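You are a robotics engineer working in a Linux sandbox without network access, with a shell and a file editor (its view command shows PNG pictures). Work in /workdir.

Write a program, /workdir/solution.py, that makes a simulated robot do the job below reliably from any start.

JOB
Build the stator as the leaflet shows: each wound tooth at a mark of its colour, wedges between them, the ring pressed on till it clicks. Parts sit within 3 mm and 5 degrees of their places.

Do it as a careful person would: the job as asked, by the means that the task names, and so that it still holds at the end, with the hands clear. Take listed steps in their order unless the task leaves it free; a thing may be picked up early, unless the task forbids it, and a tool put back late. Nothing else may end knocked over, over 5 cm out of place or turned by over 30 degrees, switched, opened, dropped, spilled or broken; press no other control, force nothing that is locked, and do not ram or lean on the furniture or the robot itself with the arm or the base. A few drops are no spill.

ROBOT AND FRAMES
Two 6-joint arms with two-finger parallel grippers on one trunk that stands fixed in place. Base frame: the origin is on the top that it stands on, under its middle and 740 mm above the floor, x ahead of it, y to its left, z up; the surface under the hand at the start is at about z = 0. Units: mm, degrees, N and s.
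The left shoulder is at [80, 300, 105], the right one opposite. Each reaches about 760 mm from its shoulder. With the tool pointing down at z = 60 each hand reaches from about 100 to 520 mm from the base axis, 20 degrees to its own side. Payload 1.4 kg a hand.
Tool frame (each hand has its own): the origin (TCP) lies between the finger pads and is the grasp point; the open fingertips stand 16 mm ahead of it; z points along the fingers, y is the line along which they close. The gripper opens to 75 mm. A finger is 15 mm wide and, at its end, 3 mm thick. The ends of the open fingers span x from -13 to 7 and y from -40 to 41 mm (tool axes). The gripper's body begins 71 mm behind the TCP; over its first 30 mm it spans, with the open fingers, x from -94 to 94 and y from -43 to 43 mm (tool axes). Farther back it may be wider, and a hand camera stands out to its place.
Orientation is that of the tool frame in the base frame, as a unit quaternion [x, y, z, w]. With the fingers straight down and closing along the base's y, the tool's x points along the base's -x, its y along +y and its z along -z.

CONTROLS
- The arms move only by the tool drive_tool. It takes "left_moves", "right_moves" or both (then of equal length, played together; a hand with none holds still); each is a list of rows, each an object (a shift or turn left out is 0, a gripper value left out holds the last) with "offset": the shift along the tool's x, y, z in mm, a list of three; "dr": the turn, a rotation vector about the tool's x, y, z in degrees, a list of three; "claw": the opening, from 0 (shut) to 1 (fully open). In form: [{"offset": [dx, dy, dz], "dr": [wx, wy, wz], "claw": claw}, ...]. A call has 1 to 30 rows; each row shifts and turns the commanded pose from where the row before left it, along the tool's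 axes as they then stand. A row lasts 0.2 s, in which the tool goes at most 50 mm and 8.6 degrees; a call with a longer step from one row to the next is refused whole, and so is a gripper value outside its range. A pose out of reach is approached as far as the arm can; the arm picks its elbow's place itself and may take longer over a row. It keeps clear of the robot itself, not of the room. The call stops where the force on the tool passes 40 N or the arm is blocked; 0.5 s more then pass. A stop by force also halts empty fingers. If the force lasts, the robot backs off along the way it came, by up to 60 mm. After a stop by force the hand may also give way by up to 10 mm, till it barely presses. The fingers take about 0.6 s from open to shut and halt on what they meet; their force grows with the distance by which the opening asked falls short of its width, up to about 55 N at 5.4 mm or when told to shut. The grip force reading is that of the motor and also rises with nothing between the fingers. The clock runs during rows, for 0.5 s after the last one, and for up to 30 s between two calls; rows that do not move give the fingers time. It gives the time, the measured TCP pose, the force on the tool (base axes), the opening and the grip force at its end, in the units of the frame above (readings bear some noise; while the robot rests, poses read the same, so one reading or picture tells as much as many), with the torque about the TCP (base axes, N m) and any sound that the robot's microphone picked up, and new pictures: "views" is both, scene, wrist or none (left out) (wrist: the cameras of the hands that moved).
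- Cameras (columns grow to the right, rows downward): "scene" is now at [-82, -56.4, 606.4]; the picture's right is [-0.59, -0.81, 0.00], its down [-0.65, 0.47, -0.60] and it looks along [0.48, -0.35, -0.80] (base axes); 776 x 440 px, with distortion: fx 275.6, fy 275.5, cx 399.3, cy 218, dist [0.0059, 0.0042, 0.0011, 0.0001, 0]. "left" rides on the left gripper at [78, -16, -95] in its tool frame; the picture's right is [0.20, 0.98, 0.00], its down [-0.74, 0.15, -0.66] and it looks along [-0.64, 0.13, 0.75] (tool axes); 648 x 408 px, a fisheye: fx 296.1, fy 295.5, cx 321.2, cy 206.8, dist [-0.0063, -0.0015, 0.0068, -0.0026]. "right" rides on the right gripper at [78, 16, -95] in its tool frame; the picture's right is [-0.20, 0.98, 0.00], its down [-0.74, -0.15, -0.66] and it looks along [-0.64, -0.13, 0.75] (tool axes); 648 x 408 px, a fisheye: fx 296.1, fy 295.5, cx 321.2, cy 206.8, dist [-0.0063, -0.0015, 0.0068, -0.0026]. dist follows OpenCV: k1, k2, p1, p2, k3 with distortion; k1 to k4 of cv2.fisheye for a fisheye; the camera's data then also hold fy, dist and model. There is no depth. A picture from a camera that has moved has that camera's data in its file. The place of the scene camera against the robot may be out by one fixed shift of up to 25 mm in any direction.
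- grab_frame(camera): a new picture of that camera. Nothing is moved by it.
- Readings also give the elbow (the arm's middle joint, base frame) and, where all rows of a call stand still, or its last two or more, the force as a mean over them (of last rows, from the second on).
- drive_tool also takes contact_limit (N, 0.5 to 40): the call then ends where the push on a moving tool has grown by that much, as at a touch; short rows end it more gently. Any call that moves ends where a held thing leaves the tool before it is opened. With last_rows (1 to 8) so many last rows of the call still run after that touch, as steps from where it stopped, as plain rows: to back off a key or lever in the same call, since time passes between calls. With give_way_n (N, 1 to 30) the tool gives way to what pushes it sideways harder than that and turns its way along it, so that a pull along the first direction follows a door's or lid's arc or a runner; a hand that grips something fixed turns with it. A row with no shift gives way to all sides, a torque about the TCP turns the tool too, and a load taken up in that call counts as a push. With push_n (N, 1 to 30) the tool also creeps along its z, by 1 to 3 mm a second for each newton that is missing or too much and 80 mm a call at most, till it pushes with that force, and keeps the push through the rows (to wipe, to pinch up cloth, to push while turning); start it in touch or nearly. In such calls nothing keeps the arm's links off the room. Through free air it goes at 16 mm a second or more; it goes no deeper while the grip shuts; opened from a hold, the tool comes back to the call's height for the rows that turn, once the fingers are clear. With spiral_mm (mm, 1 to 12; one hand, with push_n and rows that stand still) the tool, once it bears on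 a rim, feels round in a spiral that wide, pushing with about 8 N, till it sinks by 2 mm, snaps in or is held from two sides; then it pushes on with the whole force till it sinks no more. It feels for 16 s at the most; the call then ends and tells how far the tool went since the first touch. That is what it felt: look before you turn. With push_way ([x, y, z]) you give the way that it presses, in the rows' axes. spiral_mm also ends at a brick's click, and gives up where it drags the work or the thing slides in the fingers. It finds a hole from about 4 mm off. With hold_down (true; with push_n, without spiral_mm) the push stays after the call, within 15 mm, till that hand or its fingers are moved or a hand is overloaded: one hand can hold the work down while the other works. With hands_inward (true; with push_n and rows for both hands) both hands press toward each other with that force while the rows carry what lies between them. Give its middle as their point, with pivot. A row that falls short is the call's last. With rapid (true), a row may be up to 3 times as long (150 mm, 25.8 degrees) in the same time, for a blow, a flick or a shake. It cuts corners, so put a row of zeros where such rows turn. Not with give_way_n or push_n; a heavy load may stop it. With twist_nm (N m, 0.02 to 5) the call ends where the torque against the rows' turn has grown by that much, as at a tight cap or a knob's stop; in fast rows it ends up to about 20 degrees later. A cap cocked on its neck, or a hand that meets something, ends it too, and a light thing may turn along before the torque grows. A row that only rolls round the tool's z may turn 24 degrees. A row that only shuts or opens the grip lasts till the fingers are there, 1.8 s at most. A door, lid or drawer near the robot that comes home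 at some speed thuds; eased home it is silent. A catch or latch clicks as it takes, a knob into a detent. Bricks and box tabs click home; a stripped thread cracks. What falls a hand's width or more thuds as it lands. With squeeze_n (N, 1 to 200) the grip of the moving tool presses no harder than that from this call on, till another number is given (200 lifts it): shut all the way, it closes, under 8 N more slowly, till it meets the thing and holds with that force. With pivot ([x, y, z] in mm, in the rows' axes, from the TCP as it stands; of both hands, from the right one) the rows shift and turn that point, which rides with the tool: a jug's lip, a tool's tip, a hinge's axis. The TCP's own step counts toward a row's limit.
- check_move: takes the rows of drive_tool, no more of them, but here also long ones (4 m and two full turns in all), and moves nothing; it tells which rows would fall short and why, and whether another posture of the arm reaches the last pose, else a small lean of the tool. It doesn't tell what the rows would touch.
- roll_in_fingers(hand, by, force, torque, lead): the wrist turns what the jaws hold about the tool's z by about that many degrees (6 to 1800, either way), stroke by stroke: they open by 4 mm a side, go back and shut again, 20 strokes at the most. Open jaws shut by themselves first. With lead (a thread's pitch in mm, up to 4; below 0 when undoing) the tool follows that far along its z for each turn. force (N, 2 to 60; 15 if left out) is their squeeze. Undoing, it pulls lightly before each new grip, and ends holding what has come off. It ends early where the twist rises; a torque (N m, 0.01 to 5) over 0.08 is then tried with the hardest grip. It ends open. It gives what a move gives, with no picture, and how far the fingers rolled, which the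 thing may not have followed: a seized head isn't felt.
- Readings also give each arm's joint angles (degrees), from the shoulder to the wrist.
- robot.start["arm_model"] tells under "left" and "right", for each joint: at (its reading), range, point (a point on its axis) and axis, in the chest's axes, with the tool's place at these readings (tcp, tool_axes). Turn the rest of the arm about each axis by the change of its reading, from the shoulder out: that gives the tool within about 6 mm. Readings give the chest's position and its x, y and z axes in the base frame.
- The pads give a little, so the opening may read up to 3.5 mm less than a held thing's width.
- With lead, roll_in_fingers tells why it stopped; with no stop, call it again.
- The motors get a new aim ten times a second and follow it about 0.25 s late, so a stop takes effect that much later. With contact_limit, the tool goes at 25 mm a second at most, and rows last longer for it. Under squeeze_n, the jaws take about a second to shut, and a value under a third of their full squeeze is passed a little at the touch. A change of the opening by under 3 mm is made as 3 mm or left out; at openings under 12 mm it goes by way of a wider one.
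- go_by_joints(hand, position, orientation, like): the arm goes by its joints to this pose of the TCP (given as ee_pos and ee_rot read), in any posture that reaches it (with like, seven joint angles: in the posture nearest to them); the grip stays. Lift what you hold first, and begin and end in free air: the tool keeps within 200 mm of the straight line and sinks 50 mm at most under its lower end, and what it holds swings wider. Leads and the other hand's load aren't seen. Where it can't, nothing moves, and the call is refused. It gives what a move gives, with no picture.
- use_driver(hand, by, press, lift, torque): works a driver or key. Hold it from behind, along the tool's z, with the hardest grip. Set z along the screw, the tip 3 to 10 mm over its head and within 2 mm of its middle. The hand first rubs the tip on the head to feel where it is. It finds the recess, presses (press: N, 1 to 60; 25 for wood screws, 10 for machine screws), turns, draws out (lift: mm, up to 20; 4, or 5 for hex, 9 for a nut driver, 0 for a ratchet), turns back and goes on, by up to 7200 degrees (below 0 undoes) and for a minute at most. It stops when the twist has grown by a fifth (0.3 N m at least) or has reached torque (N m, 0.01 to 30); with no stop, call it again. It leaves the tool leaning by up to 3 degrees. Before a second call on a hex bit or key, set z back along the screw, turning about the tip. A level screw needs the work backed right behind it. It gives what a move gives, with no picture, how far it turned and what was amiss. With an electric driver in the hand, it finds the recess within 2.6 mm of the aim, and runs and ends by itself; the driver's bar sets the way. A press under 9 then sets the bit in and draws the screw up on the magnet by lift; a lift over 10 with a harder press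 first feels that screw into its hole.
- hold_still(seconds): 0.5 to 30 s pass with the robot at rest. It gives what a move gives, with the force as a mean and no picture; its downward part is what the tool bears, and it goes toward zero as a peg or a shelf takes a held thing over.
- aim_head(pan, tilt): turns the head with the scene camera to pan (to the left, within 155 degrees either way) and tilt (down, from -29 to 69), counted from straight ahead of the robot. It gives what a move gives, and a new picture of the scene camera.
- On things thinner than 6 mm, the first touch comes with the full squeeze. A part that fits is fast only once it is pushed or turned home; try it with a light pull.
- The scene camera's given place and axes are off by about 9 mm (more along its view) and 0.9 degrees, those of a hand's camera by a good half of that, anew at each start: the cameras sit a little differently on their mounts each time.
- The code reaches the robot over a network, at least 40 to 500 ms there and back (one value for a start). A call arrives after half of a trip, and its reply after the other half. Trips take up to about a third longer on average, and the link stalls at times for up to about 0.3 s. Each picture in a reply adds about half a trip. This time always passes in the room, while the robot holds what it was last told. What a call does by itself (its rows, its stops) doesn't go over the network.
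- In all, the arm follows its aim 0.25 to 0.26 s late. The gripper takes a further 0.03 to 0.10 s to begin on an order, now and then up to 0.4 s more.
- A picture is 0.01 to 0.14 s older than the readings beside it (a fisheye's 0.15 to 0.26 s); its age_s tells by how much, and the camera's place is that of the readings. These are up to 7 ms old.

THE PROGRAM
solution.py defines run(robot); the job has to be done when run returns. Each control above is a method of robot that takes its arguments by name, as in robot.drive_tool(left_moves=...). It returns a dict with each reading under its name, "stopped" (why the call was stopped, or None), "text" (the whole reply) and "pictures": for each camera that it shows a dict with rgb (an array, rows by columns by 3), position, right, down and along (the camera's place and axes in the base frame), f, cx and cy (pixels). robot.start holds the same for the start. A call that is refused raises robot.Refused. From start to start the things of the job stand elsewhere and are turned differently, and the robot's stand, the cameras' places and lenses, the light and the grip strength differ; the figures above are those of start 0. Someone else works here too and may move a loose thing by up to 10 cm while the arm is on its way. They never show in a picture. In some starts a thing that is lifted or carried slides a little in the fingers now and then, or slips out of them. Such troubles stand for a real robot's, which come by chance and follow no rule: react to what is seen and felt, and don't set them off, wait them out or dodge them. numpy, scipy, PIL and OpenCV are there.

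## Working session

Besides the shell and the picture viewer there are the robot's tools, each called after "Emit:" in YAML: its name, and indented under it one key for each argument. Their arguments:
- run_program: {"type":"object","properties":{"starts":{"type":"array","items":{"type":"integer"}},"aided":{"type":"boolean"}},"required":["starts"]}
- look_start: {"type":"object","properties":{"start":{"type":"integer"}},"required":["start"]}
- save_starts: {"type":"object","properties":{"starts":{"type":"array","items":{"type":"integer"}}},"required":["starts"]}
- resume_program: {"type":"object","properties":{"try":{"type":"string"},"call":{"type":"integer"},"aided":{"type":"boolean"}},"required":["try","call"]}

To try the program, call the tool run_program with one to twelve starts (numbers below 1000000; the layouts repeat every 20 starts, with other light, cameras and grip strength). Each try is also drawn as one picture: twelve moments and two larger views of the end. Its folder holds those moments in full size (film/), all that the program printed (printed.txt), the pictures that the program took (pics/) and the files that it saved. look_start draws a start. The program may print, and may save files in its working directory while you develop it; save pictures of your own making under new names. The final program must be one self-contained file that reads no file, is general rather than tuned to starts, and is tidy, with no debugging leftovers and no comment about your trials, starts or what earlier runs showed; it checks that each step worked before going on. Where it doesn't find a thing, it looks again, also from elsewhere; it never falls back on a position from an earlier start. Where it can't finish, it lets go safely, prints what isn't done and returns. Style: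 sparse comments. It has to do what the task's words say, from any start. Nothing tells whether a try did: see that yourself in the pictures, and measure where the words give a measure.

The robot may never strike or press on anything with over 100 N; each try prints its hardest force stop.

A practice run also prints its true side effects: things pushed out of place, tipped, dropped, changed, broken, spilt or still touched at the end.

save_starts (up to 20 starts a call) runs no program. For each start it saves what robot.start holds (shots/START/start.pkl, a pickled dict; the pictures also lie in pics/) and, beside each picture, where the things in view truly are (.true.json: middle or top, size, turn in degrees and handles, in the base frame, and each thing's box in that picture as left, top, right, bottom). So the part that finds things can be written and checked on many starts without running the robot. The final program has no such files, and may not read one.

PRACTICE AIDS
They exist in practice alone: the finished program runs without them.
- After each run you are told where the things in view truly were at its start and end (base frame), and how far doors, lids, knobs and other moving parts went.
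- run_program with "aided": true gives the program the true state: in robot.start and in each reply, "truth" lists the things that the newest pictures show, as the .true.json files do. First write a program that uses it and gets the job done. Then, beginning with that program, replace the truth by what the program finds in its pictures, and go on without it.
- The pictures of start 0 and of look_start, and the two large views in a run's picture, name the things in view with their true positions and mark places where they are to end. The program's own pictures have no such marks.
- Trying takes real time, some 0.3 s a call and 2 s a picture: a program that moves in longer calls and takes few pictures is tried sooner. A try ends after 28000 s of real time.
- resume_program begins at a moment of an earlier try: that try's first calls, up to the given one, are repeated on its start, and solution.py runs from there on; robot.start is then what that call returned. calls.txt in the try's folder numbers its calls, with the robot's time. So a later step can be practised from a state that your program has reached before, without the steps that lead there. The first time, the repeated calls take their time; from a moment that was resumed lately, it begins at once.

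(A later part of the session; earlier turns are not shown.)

```bash
cd /workdir && wc -l src/*.py && cat dev/build.py && ls runs | tail -5
```

```text
  118 src/a_geom.py
  170 src/b_shapes.py
  168 src/c_vision.py
  357 src/d_arm.py
  183 src/e_find.py
  141 src/f_plan.py
  765 src/g_job.py
 1902 total
import sys,glob
parts=[open(f).read() for f in sorted(glob.glob('/workdir/src/[a-z]_*.py'))]
src=''.join(parts)
open('/workdir/dev/sol.py','w').write(src)
for e in sys.argv[1:]: src+='\n\n'+open(f'/workdir/dev/{e}.py').read()
open('/workdir/solution.py','w').write(src)
compile(src,'solution.py','exec')
053_start211
053_start213
053_start214
053_start216
053_start218
```

```bash
cd /workdir && cat src/g_job.py
```

```text
# ---------------------------------------------------------------- the job

PATIENCE = 16  # tries without progress
SLIPS = [shift(x, 0, z + 10) @ turn('y', angle) @ shift(z=-10)  # how a part may have moved between the pads
         for x, z, angle in itertools.product((0, -5, 5), (0, -5, 5, 11), (0, -7, 7, -14, 14, -23, 23, -34, 34))]
ASTRAY = [shift(x, 0, z + 10) @ turn('y', angle) @ shift(z=-10)  # how a part may stand off its place
          for x, z, angle in itertools.product((0, -8, 8), range(0, 57, 7), (0, -8, 8, -18, 18, -30))]


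def empty(seats):
    return [seat for seat in seats if not seat.filled]


class Job:
    def __init__(self, robot):
        self.robot, self.arms = robot, [Arm(robot, 'left'), Arm(robot, 'right')]
        self.frame, self.prepared = None, False
        self.mat = self.free = self.lost = None
        self.rack = self.heading = self.leaflet = None
        self.votes = 0  # the evidence that the thick edges in the rack point along its heading
        self.loose, self.pockets, self.setbacks, self.unreviewed = [], list(POCKETS), [], []
        self.presses = itertools.count()
        self.steps = [[Seat(kind, turn('z', 40 * k) @ shift(58.2, 0, 8)) for k in range(first, 9, 3)]
                      for first, kind in enumerate(TEETH)]
        self.steps.append([Seat(WEDGES, turn('z', 20 + 40 * k) @ shift(57.2, 0, 8)) for k in range(9)])
        self.steps.append([Seat(RINGS, shift(z=55.5))])

    # ------------------------------------------------------------ what is where

    @property
    def housing(self):
        return self.frame.housing()

    @property
    def clicked(self):
        return self.steps[-1][0].filled and any('snap' in arm.heard for arm in self.arms)

    def stator(self, housing=None, skip=None):
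        housing = self.housing if housing is None else housing
        return [(seat.kind.shape, housing @ seat.pose) for step in self.steps for seat in step
                if seat.filled and seat is not skip]

    def fixed(self):
        return [(HOUSING, self.housing)] + self.stator()

    def bodies(self, skip=None):
        aids = [(shape, M) for shape, M in ((RACK, self.rack), (LEAFLET, self.leaflet)) if M is not None]
        return self.fixed() + aids + [(part.kind.shape, part.pose) for part in self.loose if part is not skip]

    def place_rack(self, M):
        if M is not None:
            self.loose += [Part(WEDGES, None, pocket) for pocket in self.pockets]
            self.move_rack(M if self.heading is None or M[:3, 0] @ self.heading > 0 else M @ turn('z', 180))

    def move_rack(self, M):
        self.rack, self.heading = M, M[:3, 0]
        for part in self.loose:
            if part.pocket is not None:
                part.pose = M @ part.pocket @ turn('z', 180 * (self.votes < 0))

    def scene(self):
        picture = self.robot.grab_frame(camera='scene')['pictures']['scene']
        return View(picture, camera_pose(picture))

    def prepare(self):
        for arm in self.arms:
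            learnt = arm.learn_mount()
            arm.park()
            if not (learnt or arm.learn_mount()):
                raise Trouble(f'the {arm.hand} hand does not see its fingers')
        for pan in (0, 40, -40, None):
            fit = find_housing(self.scene())
            if fit.score > 0.3:
                break
            if pan is None:
                raise Trouble('the housing is not in sight')
            self.robot.aim_head(pan=pan, tilt=55)
        self.frame = Frame(self.arms, fit.pose)
        for arm in sorted(self.arms, key=lambda arm: np.linalg.norm(arm.base - fit.pose[:3, 3])):
            self.acquaint(self.use(arm))
        self.prepared = True

    def viewpoint(self, arm, point, roll=0, distance=130):
        """A pose from which the hand's camera sees a point."""
        point = np.array(point, float)
        for back in range(distance, 500, 30):
            M = shift(*point) @ turn('z', bearing(point - arm.base) + roll) @ DOWN @ shift(z=-back)
            M = arm.leaning(M, 60, point)
            if M is not None and M[2, 3] > CLEAR + 35 and not crowding(arm, M):
                return M
        raise Trouble('a place is out of sight')

    def acquaint(self, arm):
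        """Learns an arm's joint offsets from how it sees the housing."""
        seen = 0
        for roll in (-70, 0, 70):
            arm.travel(self.viewpoint(arm, apply(self.housing, (0, 0, 40)), roll, 150), 75)
            view = arm.look()
            fit = find_housing(view, self.stator())
            if fit.score > 0.4:
                self.frame.learn(arm, view, fit)
                seen += 1
        if not seen:
            raise Trouble(f'the {arm.hand} hand does not see the housing')

    def use(self, arm):
        for other in self.arms:
            if other is not arm:
                other.park()
        return arm

    def parts(self, kind):
        return [part for part in self.loose if part.kind is kind]

    def failures(self, part):
        """The picks that came to nothing at a part's place; None stands for a try that did not get that far."""
        return [pick for spot, pick in self.setbacks if np.linalg.norm(part.middle - spot) < 25]

    def missing(self):
        """The kinds of which fewer parts are known than are needed."""
        return [step[0].kind for step in self.steps if len(empty(step)) > len(self.parts(step[0].kind))]

    def notice(self, view, kinds, region):
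        """Takes over the loose parts that a picture shows in a region of the ground."""
        region, others = region & self.mat & ~disc(self.housing[:2, 3], 95), self.fixed()
        if WEDGES in kinds and self.rack is None and self.pockets:
            self.place_rack(find_rack(view, self.pockets, region, others))
        racked = [part for part in self.loose if part.pocket is not None]
        if self.rack is not None:
            others += [(RACK, self.rack)] + [(WEDGE, part.pose) for part in racked]
        for part in find_loose(view, [kind for kind in kinds if kind is not WEDGES or WEDGES in self.missing()], region, others):
            self.loose = [other for other in self.loose if other in racked or not part.overlaps(other)] + [part]

    def survey(self, kind):
        """Finds the loose parts anew, at least one of the given kind."""
        for arm in self.arms:
            arm.park()
        view = self.scene()
        fit = find_housing(view, self.stator())
        if fit.score > 0.25:
            view.camera = shift(*self.housing[:3, 3] - fit.pose[:3, 3]) @ view.camera
        self.mat, self.free = find_mat(view), view.overhead(GROUND, 0, view.maps[MAT]) > 0.3
        self.leaflet = self.arms[0].leaflet = self.arms[1].leaflet = find_leaflet(view, self.mat)
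        self.loose, self.rack = [], None if self.pockets else self.rack
        self.notice(view, self.missing(), self.mat)
        note('survey', self, view)
        self.search(kind)

    def search(self, kind):
        """Looks over the mat with the hands' cameras."""
        teeth = [part.middle for part in self.loose if part.kind in TEETH]
        hint = self.lost if self.lost is not None else np.mean(teeth + [self.housing[:3, 3]], 0)
        lookouts = [(arm.base + apply(turn('z', yaw + roll / 4.5), (300, 0, 0)), arm, np.r_[yaw, LOOKOUT, roll])
                    for arm in self.arms for yaw in (-55, -18, 18, 55) for roll in (-90, 90)]
        for spot, arm, q in sorted(lookouts, key=lambda each: np.linalg.norm(each[0] - hint)):
            if all(len(self.failures(part)) > 2 for part in self.parts(kind)) and self.mat[disc(spot, 120)].any():
                self.use(arm).withdraw(q)
                view = arm.look()
                self.notice(view, self.missing(), disc(view.camera[:2, 3], 450))
                note('search', self, view)

    def inspect(self, arm, part):
        """Brings the poses of a part and of its neighbours up to date from the hand's camera."""
        view, spot = arm.look(), part.middle
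        if part.pocket is not None:
            return self.inspect_rack(view, part)
        worth, M = locate(view, part.kind, spot, 35, self.bodies(part))
        note('inspect', view, part, worth, M)
        self.loose.remove(part)
        self.notice(view, {part.kind, *[step[0].kind for step in self.steps[:3] if empty(step)]}, disc(spot, 140))
        if worth < (0.25 if M is None or abs(M[2, 2]) > 0.9 else 0.15):
            found = [other for other in self.parts(part.kind) if other.pocket is None and np.linalg.norm(other.middle - spot) < 140]
            if not found:
                raise Trouble(f'the {part.kind.name} is not where it was')
            M = min(found, key=lambda other: np.linalg.norm(other.middle - spot)).pose
        part.pose = M
        self.loose = [other for other in self.loose if other.pocket is not None or not part.overlaps(other)] + [part]

    def inspect_rack(self, view, part):
        shapes, others = [rack_shape(self.pockets, yaw) for yaw in (0, 180)], self.fixed()
        guess = match(view, shapes[0], [self.rack @ turn('z', yaw) for yaw in (0, -6, 6)], 40, others)[0][1]
        fits = [Fit([(view, shape)], guess, (10, 10, 4, 1, 1, 5), others) for shape in shapes]
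        if max(fit.score for fit in fits) < 0.35:
            raise Trouble('the rack is not where it was')
        self.votes += fits[0].score - fits[1].score
        self.move_rack(fits[int(self.votes < 0)].pose)
        fit = Fit([(view, WEDGE)], part.pose, (2, 2, 1, 1, 1, 3), self.bodies(part), (5, 3, 2))
        note('rack', view, part, fit, fits, shapes[int(self.votes < 0)], self)
        part.pose = fit.pose

    # ------------------------------------------------------------ choosing

    def direct(self, part, seats):
        """For each seat, the cost of bringing the part there with one plain pick."""
        costs = np.full(len(seats), 40.0)
        for pick, (k, seat) in itertools.product(picks(self.arms, part, self.bodies(part), True), enumerate(seats)):
            if pick.cost < costs[k]:
                cost = pick.cost + pick.arm.parked + placing(pick.arm, part.kind, pick.hold, self.housing @ seat.pose)[0]
                costs[k] = min(costs[k], cost)
        return costs

    def choose(self, seats):
        """The next part and its seat, such that the other parts find seats too."""
        parts = self.parts(seats[0].kind)
        if not parts:
            raise Trouble(f'no {seats[0].kind.name} in sight')
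        costs = np.array([self.direct(part, seats) + 25 * len(self.failures(part)) for part in parts])
        i, j = min(zip(*linear_sum_assignment(costs)), key=lambda pair: costs[pair])
        return parts[i], seats[j]

    def spots(self, part):
        """Free places on the mat to put a part down, those between the arms first."""
        gap = cv2.distanceTransform(np.uint8(cv2.medianBlur(np.uint8(self.free), 5)), cv2.DIST_L2, 5) * CELL
        circles = [(post, 130) for post in POSTS]
        for shape, M in self.bodies(part):
            circles += ([(apply(M, (40, y, 0)), 130) for y in range(-200, 201, 100)] if shape is LEAFLET
                        else [(apply(M, shape.middle), 0.8 * shape.radius)])
        for middle, radius in circles:
            gap = np.minimum(gap, np.linalg.norm(GROUND - middle[:2], axis=2) - radius)
        reach = np.array([np.linalg.norm(GROUND - arm.base[:2], axis=2) for arm in self.arms])
        merit = np.minimum(gap, 90) - np.maximum(reach.max(0) - 420, 0) / 10 + 100
        merit *= (gap > 0.8 * part.kind.shape.radius + 10) & (reach.min(0) < 430) & (GROUND[..., 0] > 100)
        return list(itertools.islice(peaks(merit, 1, 60), 14))

    def stands(self, part, arm, hold):
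        """Poses on the mat in which the arm can leave a part, each with its cost and the hold to go by."""
        obstacles, posts = self.bodies(part), [POLE, arm.base[:2] * (1, -1)]
        rests = [np.eye(4)] if abs(hold[2, 2]) > 0.4 else part.kind.rests
        for spot, rest, twin, yaw in itertools.product(self.spots(part), rests, part.kind.twins[:2], range(0, 360, 30)):
            there = shift(*spot) @ turn('z', yaw) @ rest
            tool = there @ inv(hold @ twin)
            q = arm.solve(tool) if tool[2, 2] < (-0.4 if tilt(rest) < 1 else -0.7) else None
            if q is None or crowding(arm, tool) or distance_matrix(bulk(arm.hand, q)[5:, :2], posts).min() < 130:
                continue
            points = apply(tool, hand_points(55))
            if points[:, 2].min() > -1 and room(points, obstacles) > 8 and arm_clear(arm, q, obstacles):
                yield strain(q), there, hold @ twin

    def stopovers(self, part, arm, hold, seats):
        """The stands, ranked by how well the part can be taken from there for one of the seats."""
        found = []
        for cost, there, hold in itertools.islice(self.stands(part, arm, hold), 60):
            found.append((cost + (self.direct(Part(part.kind, there), seats).min() if seats else 0), there, hold))
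            if sum(each[0] < 5 for each in found) > 3:
                break
        return sorted(found, key=lambda each: each[0])

    def plan(self, part, seat, seats, last):
        """A pick, like the last one if that will do, and the seat it leads to; None if it leads to the table."""
        rounds = [(self.arms, margin) for margin in (14, 7, 0)]
        for arms, margin in rounds if last is None else [([last.arm], 14), *rounds]:
            found = self.cheapest(part, seat, seats, last, arms, margin)
            if found:
                return found
        raise Trouble(f'no way to bring a {part.kind.name} to its place')

    def cheapest(self, part, seat, seats, last, arms, margin):
        relay, failed = RELAY * (2 if part.kind is WEDGES else 1), self.failures(part)
        queue = [(pick.cost + 12 * sum(pick.like(other, 25) for other in failed)
                  + (pick.arm.parked if last is None else 15 * (not pick.like(last)) + 10 * (pick.arm is not last.arm)),
                  k, pick, None, None) for k, pick in enumerate(picks(arms, part, self.bodies(part)))]
        heapq.heapify(queue)
        while queue:
            total, k, pick, cost, goal = heapq.heappop(queue)
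            if cost is None:
                costs = [placing(pick.arm, part.kind, pick.hold, self.housing @ each.pose)[0] + 8 * (each is not seat)
                         if pick.final else np.inf for each in seats]
                detour = relay * (1 if abs(pick.hold[2, 2]) > 0.4 else 2)
                heapq.heappush(queue, (total + min(*costs, detour), k, pick, min(costs), seats[np.argmin(costs)]))
            elif self.feasible(part, pick, min(4, margin) if pick.like(last) else margin):
                if cost > relay and any(each[0] + relay < cost for each in self.stopovers(part, pick.arm, pick.hold, seats)):
                    return pick, None
                if cost < np.inf:
                    return pick, goal
        return None

    def feasible(self, part, pick, margin):
        """Whether the arm reaches all the way and keeps a margin from the robot's own body."""
< truncated lines 281-450 >
...rn self.examine(arm, seat)

    def confirm(self, arm, seat):
        """Sees that a part has gone home, and pushes it down if it has not."""
        for _ in range(4):
            housing, error, sure = self.examine(arm, seat)
            if not sure:
                housing, error, _ = self.examine_closely(arm, seat, housing)
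            if error is None:
                seat.filled = False
                raise Trouble(f'the {seat.kind.name} is not in its place')
            height = apply(error, seat.kind.crown)[2] - seat.kind.crown[2]
            if height < 2.5:
                return housing, error
            self.push_down(arm, housing @ seat.pose @ error, seat.kind.crown, height)
        raise Trouble(f'the {seat.kind.name} does not go home')

    def push_down(self, arm, M, crown, height):
        spot = shift(*apply(M, crown)) @ turn('z', bearing(M[:, 0]))
        ways = fingering(arm, [spot @ turn('z', yaw) for yaw in range(0, 360, 45)])
        if not ways:
            raise Trouble('a part is out of reach')
        tool = ways[0][1]
        arm.grip(0)
        arm.slide(shift(z=max(0, spot[2, 3] + 12 - arm.lowest(arm.pose)[2])) @ arm.pose, pivot=TIP)
        arm.slide(shift(z=20) @ tool, pivot=TIP)
        arm.slide(shift(z=5) @ tool, 10, TIP)
        arm.settle(shift(z=5) @ tool, TIP, 1.5)
        home = arm.joints(shift(z=-height) @ tool)
        for force in (0, 10, 0):
            press([arm], [home], force)
            note('pushed', height, (apply(tool, TIP) - apply(arm.pose, TIP)), arm.reply[arm.hand + '_ft_force'])
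        arm.rise()
        arm.grip(50)

    def find_ring(self, arm):
        """The housing's pose as the arm sees it, and the ring's pose on it."""
        view, seat = arm.look(), self.steps[-1][0]
        housing = Fit([(view, HOUSING)], self.housing, (5, 5, 5, 0.7, 0.7, 0.7), self.stator())
        place = housing.pose if housing.score > 0.4 else self.housing
        others = [(HOUSING, place)] + self.stator(place, seat)
        ring = Fit([(view, RING)], place @ seat.pose, (4, 4, 3, 2, 2, 0.1), others)
        note('ring', view, housing, ring, seat, self)
        return place, ring.pose if ring.score > 0.3 else None

    def press_ring(self):
        """Presses with both hands at opposite points, since one alone only tips the ring."""
        for arm in self.arms:
            arm.park()
        ring, postures = self.housing @ self.steps[-1][0].pose, []
        choices = stances(self.arms, ring)
        if not choices:
            raise Trouble('the ring is out of reach')
        for arm, tool in zip(self.arms, choices[next(self.presses) % len(choices)]):
            arm.travel(shift(z=20) @ tool, 40)
            place, seen = self.find_ring(arm)
            seen = place @ self.steps[-1][0].pose if seen is None else seen
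            tool = shift(*apply(seen @ inv(ring) @ tool, TIP) - apply(tool, TIP)) @ tool
            arm.grip(0)
            arm.slide(shift(z=6) @ tool, 10, TIP)
            arm.settle(shift(z=5) @ tool, TIP, 1.5)
            postures.append(arm.joints(tool))
            note('stance', arm.hand, tilt(arm.pose @ DOWN), arm.q, apply(inv(seen) @ arm.pose, TIP))
        for force in (1, 4, 8, 12, 16, 20):
            reply = press(self.arms, postures, force)
            note('press', force, *[np.r_[apply(arm.pose, TIP) - apply(arm.pose_at(q), TIP), reply[arm.hand + '_ft_force']] for arm, q in zip(self.arms, postures)], reply.get('heard'))
            if self.clicked or reply['stopped']:
                break
        if not reply['stopped']:
            press(self.arms, postures, 0)
        for arm in self.arms:
            arm.rise()
        for arm in self.arms[::-1]:
            arm.park()

    def put_down(self, arm, seats=()):
        """Leaves the held part on the mat, best where it can be taken for one of the seats."""
        part = arm.held
        for _, there, arm.hold in self.stopovers(part, arm, arm.hold, seats):
            tool = there @ inv(arm.hold)
            above = arm.leaning(shift(z=40) @ tool)
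            if above is not None and arm.possible(arm.route(above) + [arm.joints(tool)]):
                break
        else:
            raise Trouble(f'there is no room to put the {part.kind.name} down')
        note('stand', there[:2, 3], tilt(there), tilt(tool @ DOWN))
        arm.travel(above)
        self.measure(arm, arm.look())
        tool = there @ inv(arm.hold)
        arm.slide(shift(z=max(-6, 2 - apply(tool, PALM)[:, 2].min())) @ tool, 6)
        part.pose, part.pocket = there, None
        self.loose.append(part)
        self.release(arm, 16)

    def let_go(self, arm):
        """Leaves what a hand holds on the mat."""
        try:
            arm.rise()
            self.put_down(arm)
        except Trouble as trouble:
            note('trouble', trouble, self)
            for spot in self.spots(arm.held) if arm.held else ():
                middle = apply(arm.pose @ arm.hold, arm.held.kind.shape.middle)
                tool = shift(*spot - middle[:2], 5 - arm.lowest(arm.pose)[2]) @ arm.pose
                if arm.solve(tool) is not None and arm.move(arm.route(tool)):
                    break
        finally:
            if arm.held:
                self.release(arm, 16)

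    def shove(self, part):
        """Pushes a part that cannot be gripped into the open, with the shut fingers."""
        arm, start, _ = self.sweep(part, self.arms)
        self.use(arm).travel(arm.pose_at(arm.climb(start)[-1]), 60)
        self.inspect(arm, part)
        arm, start, end = self.sweep(part, [arm])
        arm.travel(arm.pose_at(arm.climb(start)[-1]), 0)
        arm.slide(shift(z=30) @ start, 15, TIP)
        arm.settle(shift(z=30) @ start, TIP, 2)
        arm.slide(start, 8, TIP)
        note('shove', start[:3, 3], end[:3, 3], apply(arm.pose, TIP) - apply(start, TIP), arm.reply[arm.hand + '_ft_force'])
        arm.slide(end, 8, TIP)
        note('shove', apply(arm.pose, TIP) - apply(end, TIP), arm.reply[arm.hand + '_ft_force'])
        arm.slide(shift(*(start - end)[:3, 3] / 5) @ end, 8, TIP)
        arm.rise()
        self.loose = []

    def sweep(self, part, arms):
        """An arm, and the poses between which its fingertips push a part clear."""
        obstacles, corners, found = self.bodies(part) + FEET, apply(part.pose, part.kind.shape.corners), []
        least = min(0, room(corners, obstacles))  # the part itself shows how far the obstacles are misplaced
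        for heading, arm in itertools.product(range(0, 360, 30), arms):
            frame = shift(*part.middle[:2], min(14, part.middle[2])) @ turn('z', heading)
            way = frame[:3, 0] * 70
            merit = (sum(room(corners + way * share, obstacles, 40) for share in (0.2, 0.5, 0.8))
                     + min(distance_matrix([(part.middle + way)[:2]], POSTS).min(), 200) + min(part.middle[0] + way[0], 120)) / 3
            behind = frame @ shift(apply(inv(frame), corners)[:, 0].min() - 14)
            frames = [behind @ turn('x', side) @ turn('y', lean) @ turn('z', yaw)
                      for side in (0, 22, -22, 40, -40) for lean in (0, -20) for yaw in (90, -90)]
            for cost, tool in fingering(arm, frames):
                points = apply(tool, hand_points(0))
                gap = min(room(points + way * share, obstacles) for share in (0, 0.5, 1))
                if gap > least + 3 and room(points, [(part.kind.shape, part.pose)]) > 3:
                    found.append((cost / 2 + crowding(arm, tool) - min(gap, 8) - merit, arm, tool, shift(*way) @ tool))
        for _, arm, start, end in sorted(found, key=lambda each: each[0]):
            path = [arm.solve(start), arm.solve(end)]
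            if (all(q is not None and arm_clear(arm, q, self.bodies(part)) for q in path)
                    and self.use(arm).possible(arm.route(start) + path + arm.climb(end))):
                return arm, start, end
        raise Trouble(f'the {part.kind.name} is out of reach')

    def advance(self):
        """Moves one part on: into its seat, or to where it can be taken better."""
        seats = next(filter(None, map(empty, self.steps)))
        if seats[0].kind is RINGS:
            self.review()
        if not self.parts(seats[0].kind):
            self.survey(seats[0].kind)
        part, seat = self.choose(seats)
        hemmed = len(self.failures(part)) % 3 == 2 and part.pocket is None and part.kind is not RINGS
        self.setbacks.append((part.middle, None))
        if hemmed:
            return self.shove(part)
        arm, seat = self.take(part, seat, seats)
        self.setbacks.pop()
        return self.put_down(arm, seats) if seat is None else self.insert(arm, seat)

    def persist(self, action, progress, goal):
        """Repeats an action until the progress reaches the goal, starting afresh after any trouble."""
        best, idle, reason = progress(), 0, 'there is no progress'
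        while progress() < goal:
            if idle == PATIENCE:
                raise Trouble(reason)
            try:
                action()
            except Trouble as trouble:
                note('trouble', trouble, self)
                reason = str(trouble)
                self.lost = next((arm.pose[:3, 3] for arm in self.arms if not arm.parked), None)
                for arm in self.arms:
                    if arm.held:
                        with contextlib.suppress(Trouble):
                            self.let_go(arm)
                self.loose = []
            best, idle = max(best, progress()), 0 if progress() > best else idle + 1

    def build(self):
        self.persist(self.prepare, lambda: self.prepared, True)
        seats = list(itertools.chain(*self.steps))
        self.persist(self.advance, lambda: sum(seat.filled for seat in seats), len(seats))
        self.persist(self.press_ring, lambda: self.clicked, True)

    def undone(self):
        wanting = [f'{len(empty(step))} x {step[0].kind.name} to set' for step in self.steps if empty(step)]
        return ', '.join(wanting + ['the ring to press home'])


class Entry:
    """Brings a held part into its seat. Heights are those of the part's nose."""

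    def __init__(self, job, arm, seat):
        self.job, self.arm, self.seat, self.kind, self.housing = job, arm, seat, seat.kind, job.housing
        self.top, self.bottom = arm.clear - 4 + self.kind.nose[2], apply(seat.pose, self.kind.nose)[2]
        self.aside = 0  # how far to the side it aims

    def sight(self):
        self.housing = self.job.sight(self.arm)
        if placing(self.arm, self.kind, self.arm.hold, self.housing @ self.seat.pose)[0] == np.inf:
            raise Trouble(f'the {self.kind.name} lies wrongly in the fingers')

    def aim(self, height, outward=0.0):
        goal = self.housing @ self.seat.pose @ shift(outward, self.aside, height - self.bottom)
        return self.arm.pose_at(self.arm.joints(goal @ inv(self.arm.hold), apply(goal, self.kind.nose)))

    def slide(self, height, outward, speed):
        self.arm.slide(self.aim(height, outward), speed, apply(self.arm.hold, self.kind.nose))

    def settle(self, height, outward, within, up=3.0):
        return self.arm.settle(self.aim(height, outward), apply(self.arm.hold, self.kind.nose), within, up)

    def nose(self):
        """How far the nose is out from its place, how far aside, and how deep in the mouth."""
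        x, y, z = apply(inv(self.housing @ self.seat.pose) @ self.arm.pose @ self.arm.hold, self.kind.nose) - self.kind.nose
        note('down', self)
        return x, y, self.kind.mouth - self.bottom - z

    def depth(self):
        return self.nose()[2]

    def deepest(self):
        """How low the nose can go before the fingers meet the stator."""
        fingers = apply(inv(self.arm.hold), finger_points(self.arm.span))[:, 2].min()
        return max(self.kind.mouth + 2 + self.kind.nose[2] - fingers, self.bottom)

    def engaged(self):
        """Whether the dovetail is so deep in its slot that the tooth may be let go."""
        outward, aside, depth = self.nose()
        return depth > 9 and abs(outward) < 5 and abs(aside) < 9

    def feel(self):
        self.arm.drive(still(3), push_n=8, spiral_mm=4, push_way=(-self.arm.pose[2, :3]).tolist())
        self.arm.lag = np.zeros(6)

    def tooth(self):
        self.settle(100, -1.5, 1.5, 5)
        self.slide(RIM + 8, 0.5, 15)
        if not self.settle(RIM + 7, 0.5, 1.5):
            return False
        self.sight()
        self.settle(RIM + 7, 0, 0.8, 4)
        self.slide(self.deepest(), 0, 6)
        if not self.engaged() and self.depth() > 0:
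            self.feel()
        return self.engaged()

    def wedge(self):
        """The thin edge is lowered outside the teeth and slid in between them, which parts them."""
        self.slide(84, 22, 15)
        self.settle(83, 22, 1.5)
        self.sight()
        self.settle(83, 22, 1.2, 4)
        self.slide(66.5, 22, 8)
        if not self.settle(66.5, 22, 3, 1.5):
            return False
        for height, speed in ((66.5, 6), (54, 6), (36, 10), (0, 10)):
            self.slide(max(height, self.deepest()), 0, speed)
            outward, aside, depth = self.nose()
            if self.arm.bears() or np.hypot(outward, aside) > 7:
                return depth > 30
        return depth > 15

    def recentre(self, outward):
        """Takes a standing wedge by its top and moves it to the middle of its slot."""
        arm, (frame, self.arm.span, *_) = self.arm, WEDGES.grips[0]
        arm.hold = min((inv(frame @ turn('z', flip) @ DOWN @ PAD) for flip in (0, 180)),
                       key=lambda hold: abs(inverse(arm.hand, self.housing @ self.seat.pose @ inv(hold))[5]))
        low = self.deepest()
        arm.travel(self.aim(low + 18, outward), arm.span + 12)
        self.settle(low + 14, outward, 1.5)
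        self.slide(low, outward, 6)
        self.settle(low - 0.5, outward, 2, 1.2)
        arm.grip(0)
        note('regrip', arm.width, self.depth())
        gripped = inv(self.housing @ self.seat.pose) @ arm.pose @ arm.hold
        height, goal = self.bottom + gripped[2, 3], gripped[0, 3] - 0.8 * outward
        self.slide(height + 3, goal, 6)
        self.settle(height + 2, goal, 0.7, 1.5)
        note('regrip', arm.width, self.depth())
        self.job.release(arm, 9)

    def ring(self):
        self.slide(90, 0, 15)
        self.settle(88, 0, 1.0)
        self.sight()
        self.slide(71, 0, 10)
        self.sight()
        if not self.settle(69, 0, 0.8):
            return False
        self.slide(56, 0, 6)
        if self.depth() < 2:
            self.feel()
        return self.depth() > 2


def run(robot):
    job = Job(robot)
    try:
        job.build()
    except Trouble as trouble:
        print(f'Not done: {job.undone()}; {trouble}.')
    note('end', job)
    for arm in job.arms:
        try:
            arm.park()
        except Trouble as trouble:
            print(f'Not done: {trouble}.')
```

```bash
cd /workdir && sed -n 278,452p src/g_job.py
```

```text
    def feasible(self, part, pick, margin):
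        """Whether the arm reaches all the way and keeps a margin from the robot's own body."""
        arm = pick.arm
        away = np.r_[min((pick.tool[:2, 3] - spot for spot in POSTS), key=np.linalg.norm), 0]
        cramped = np.linalg.norm(away) < 150 and part.pocket is None
        try:
            ready = self.ready(pick)
            pick.way_out = way_out(pick, part, unit(away) * cramped, self.bodies(part))
            path = arm.line(ready, pick.tool) + pick.way_out
            arm.route(ready)
        except Trouble:
            return False
        if not all(arm_clear(arm, q, self.bodies(part)) for q in path):
            return False
        if distance_matrix([ready[:2, 3], pick.tool[:2, 3]], POSTS).min() > 250:
            return True
        self.use(arm)
        nearer = [inverse(arm.hand, shift(*-unit(away) * margin) @ arm.pose_at(q)) for q in path]
        return arm.possible(arm.route(ready) + path + list(np.clip(nearer, LOWEST, HIGHEST - 2)))

    # ------------------------------------------------------------ handling

    @staticmethod
    def ready(pick):
        back = (CLEAR - 5 - apply(pick.tool, (0, 0, 16))[2]) / -pick.tool[2, 2]
        return pick.arm.pose_at(pick.arm.joints(pick.tool @ shift(z=-back), apply(pick.tool, (0, 0, 16 - back))))

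    def approach(self, part, pick):
        """Sets the open fingers round a part."""
        arm, tool, top = pick.arm, pick.tool, apply(part.pose, part.kind.shape.corners)[:, 2].max()
        over = tool @ shift(z=tool[2, 3] - top - 24)
        over = arm.pose_at(arm.joints(over, apply(over, TIP)))
        arm.slide(over, opening=pick.opening)
        low = top - part.middle[2] < 28
        if low:  # it was last seen from far above
            view, shape, others = arm.look(), part.kind.shape, self.bodies(part)
            share, guess = match(view, shape, [part.pose], 15, others)[0]
            fit = Fit([(view, shape)], guess, resting(part.kind, guess), others, (12, 8, 5, 3, 2))
            note('closer', view, part, fit, share)
            if share < 0.1 and fit.score < 0.3:
                raise Trouble(f'the {part.kind.name} is no longer there')
            if fit.score > 0.4:
                miss = shift(*(apply(fit.pose @ inv(part.pose) @ tool, TIP) - apply(tool, TIP))[:2])
                over, tool = miss @ over, miss @ tool
        arm.settle(over, TIP, 2.0, 5)
        if part.kind is RINGS:  # held too deep, a fingertip would rest on the housing
            tool = shift(z=arm.feel_table(tool)) @ tool
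        arm.slide(tool, 8 if low else 15)
        if not arm.settle(tool, (0, 0, 10), 2.0, 2.5) and arm.pose[2, 3] > tool[2, 3] + 4:
            raise Trouble(f'a finger has landed on the {part.kind.name}')

    def take(self, part, seat, seats):
        pick = None
        for looks in range(6):
            pick, goal = self.plan(part, seat, seats, pick)
            arm, ready = pick.arm, self.ready(pick)
            note('plan', part, pick, goal, self)
            if looks and np.linalg.norm(arm.pose[:3, 3] - ready[:3, 3]) < 8 + 4 * looks and twist(arm.pose, ready) < 12:
                break
            self.use(arm).travel(ready, pick.opening)
            self.inspect(arm, part)
        else:
            raise Trouble(f'the {part.kind.name} cannot be made out')
        self.setbacks[-1] = part.middle, pick
        self.approach(part, pick)
        arm.grip(0)
        note('grip', arm, pick)
        if abs(arm.width - pick.width) > 5:
            arm.grip(pick.opening)
            raise Trouble(f'the {part.kind.name} was not gripped')
        self.loose.remove(part)
        self.pockets = [each.pocket for each in self.loose if each.pocket is not None] if part.pocket is not None else self.pockets
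        arm.held, arm.hold, arm.span = part, pick.hold, arm.width
        arm.move(pick.way_out)
        arm.rise()
        return arm, goal

    def measure(self, arm, view):
        """Finds out how the part lies in the fingers."""
        kind, others = arm.held.kind, self.fixed()
        fit = Fit([(view, kind.shape)], arm.pose @ arm.hold, (3, 3, 4, 3, 3, 3), others)
        if fit.score < kind.crisp:
            holds = [arm.hold] + [arm.hold @ turn('z', 180)] * (kind is WEDGES)
            fit = likeliest(view, kind.shape, fit, [arm.pose @ slip @ hold for hold in holds for slip in SLIPS], others, 1.15)
        note('held', view, arm, fit, self)
        if fit.score > 0.3:
            arm.hold = inv(arm.pose) @ fit.pose
        return fit.score > 0.3

    def sight(self, arm):
        """Measures the held part and the housing in one picture; returns the housing's pose as the arm sees it."""
        view = arm.look()
        if not self.measure(arm, view):
            raise Trouble(f'the {arm.held.kind.name} cannot be made out in the fingers')
        others = self.stator() + [(arm.held.kind.shape, arm.pose @ arm.hold)]
        fit = Fit([(view, HOUSING)], self.housing, (5, 5, 5, 0.7, 0.7, 0.7), others)
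        note('sight', view, arm, fit, self)
        return fit.pose if fit.score > 0.4 else self.housing

    def insert(self, arm, seat):
        arm.hold = placing(arm, seat.kind, arm.hold, self.housing @ seat.pose)[1]
        entry = Entry(self, arm, seat)
        for each in self.arms:
            each.heard = ''
        arm.travel(entry.aim(entry.top))
        for entry.aside in (0, 0, 0, 1.2, -1.2, -2.4, 2.4):
            entry.sight()
            if {WEDGES: entry.wedge, RINGS: entry.ring}.get(seat.kind, entry.tooth)():
                break
            entry.slide(entry.top, entry.nose()[0], 15)
        else:
            raise Trouble(f'the {seat.kind.name} does not go in')
        self.release(arm, 6 if seat.kind is RINGS else 9)
        seat.filled, seat.fitter = True, arm
        if seat.kind is WEDGES:
            self.unreviewed.append(seat)
            self.centre(arm, seat)
        elif seat.kind is not RINGS:
            self.confirm(arm, seat)

    def centre(self, arm, seat):
        """Sees that a wedge, which has play, stands in the middle of its slot."""
        entry = Entry(self, arm, seat)
        for window in np.linspace(1.4, 2.6, 7):
            entry.housing, error = self.confirm(arm, seat)
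            outward = (apply(error, WEDGES.crown) - WEDGES.crown)[0]
            if abs(outward) < window:
                return
            entry.recentre(outward)
        raise Trouble('a wedge does not stay in its place')

    def review(self):
        """Goes over the wedges again, since each one that moves shifts the teeth that hold its neighbours."""
        while self.unreviewed:
            seat = min(self.unreviewed, key=lambda each: each.fitter.parked)
            _, error, _ = self.examine_closely(self.use(seat.fitter), seat, self.housing)
            if error is None or np.linalg.norm(apply(error, WEDGES.crown) - WEDGES.crown) > 1.8:
                self.centre(seat.fitter, seat)
                self.unreviewed += [each for each in self.steps[3] if apart(each.pose, seat.pose) < 50 and each not in self.unreviewed]
            self.unreviewed.remove(seat)

    def release(self, arm, wider):
        arm.held = None
        if arm.bears():
            arm.move([arm.q])
        arm.grip(arm.width + wider)
        arm.slide(arm.pose @ shift(z=-25), pivot=TIP)
        arm.rise()

    def examine(self, arm, seat):
        """The housing's pose as the arm sees it, the pose of the seat's part against its place, and whether that is sure."""
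        view = arm.look()
        housing = Fit([(view, HOUSING)], self.housing, (5, 5, 5, 0.7, 0.7, 0.7), self.stator())
        if housing.score > 0.5:
            self.frame.learn(arm, view, housing)
        place = housing.pose if housing.score > 0.4 else self.housing
        others = [(HOUSING, place)] + self.stator(place, seat)
        shape, home = seat.kind.shape, place @ seat.pose
        spread = (4, 1.5, 0.3, 0.3, 0.3, 3) if seat.kind is WEDGES else (1.5, 1.5, 5, 1.5, 1.5, 3)
        seated = Fit([(view, shape)], home, spread, others, (5, 3, 2))
        fit = likeliest(view, shape, seated, [home @ error for error in ASTRAY], others, 1.4 if seat.kind is WEDGES else 1.15)
        note('confirm', view, housing, [seated, fit], fit, seat, self)
        if fit.score < 0.3:
            return place, None, False
        error, sharp = inv(home) @ fit.pose, fit is seated and np.linalg.inv(fit.information)[0, 0] < 0.3
        return place, error, sharp or seat.kind is not WEDGES or error[2, 3] > 8

    def examine_closely(self, arm, seat, housing):
        crown = apply(housing @ seat.pose, seat.kind.crown)
        broadside = (bearing(crown - housing[:3, 3]) - bearing(crown - arm.base)) % 180 - 90
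        arm.travel(self.viewpoint(arm, crown, broadside, 50), 60)
        return self.examine(arm, seat)

    def confirm(self, arm, seat):
```

```bash
cd /workdir && python dev/build.py dbg && cp -r src /tmp/src_054 && cat dev/lg.sh && cat dev/x_drop2.py && wc -l dev/dbg.py
```

```text
#!/bin/bash
# brief digest of the logs of a run number
for d in /workdir/runs/$1_start*; do echo "== $(basename $d) searches $(grep -ac 's search' $d/log.txt) regrips $(( $(grep -ac 's regrip' $d/log.txt) / 2 )) relays $(grep -aA1 -E 's (grip|plan)' $d/log.txt | grep -aE 's (grip|plan)' | grep -aB1 ' grip ' | grep -ac table) $(grep -a 'press ' $d/log.txt | tail -1 | cut -d' ' -f4,5)"; grep -aE "trouble|end filled|Error|File|pushed|   #" $d/log.txt | grep -av "heard: snap" | sed -E 's/^(#[0-9]+ s[0-9]+) [0-9]+s/\1/' | cut -c1-${2:-190} | head -${3:-12}; done
_take=Job.take
def take(self,part,seat,seats):
    arm,goal=_take(self,part,seat,seats)
    n=sum(s.filled for st in self.steps for s in st)
    if isinstance(goal,Seat) and n not in DROPPED:
        DROPPED.add(n);arm.held=None;arm.grip(60);log('DROP %d at %s'%(n,f1(arm.pose[:3,3])));raise Trouble('dropped')
    return arm,goal
Job.take=take;DROPPED=set()
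def build(self):
    self.persist(self.prepare, lambda: self.prepared, True)
    for step in self.steps[:3]:
        self.persist(self.advance, lambda: len(step) - len(empty(step)), len(step))
Job.build=build
135 dev/dbg.py
```

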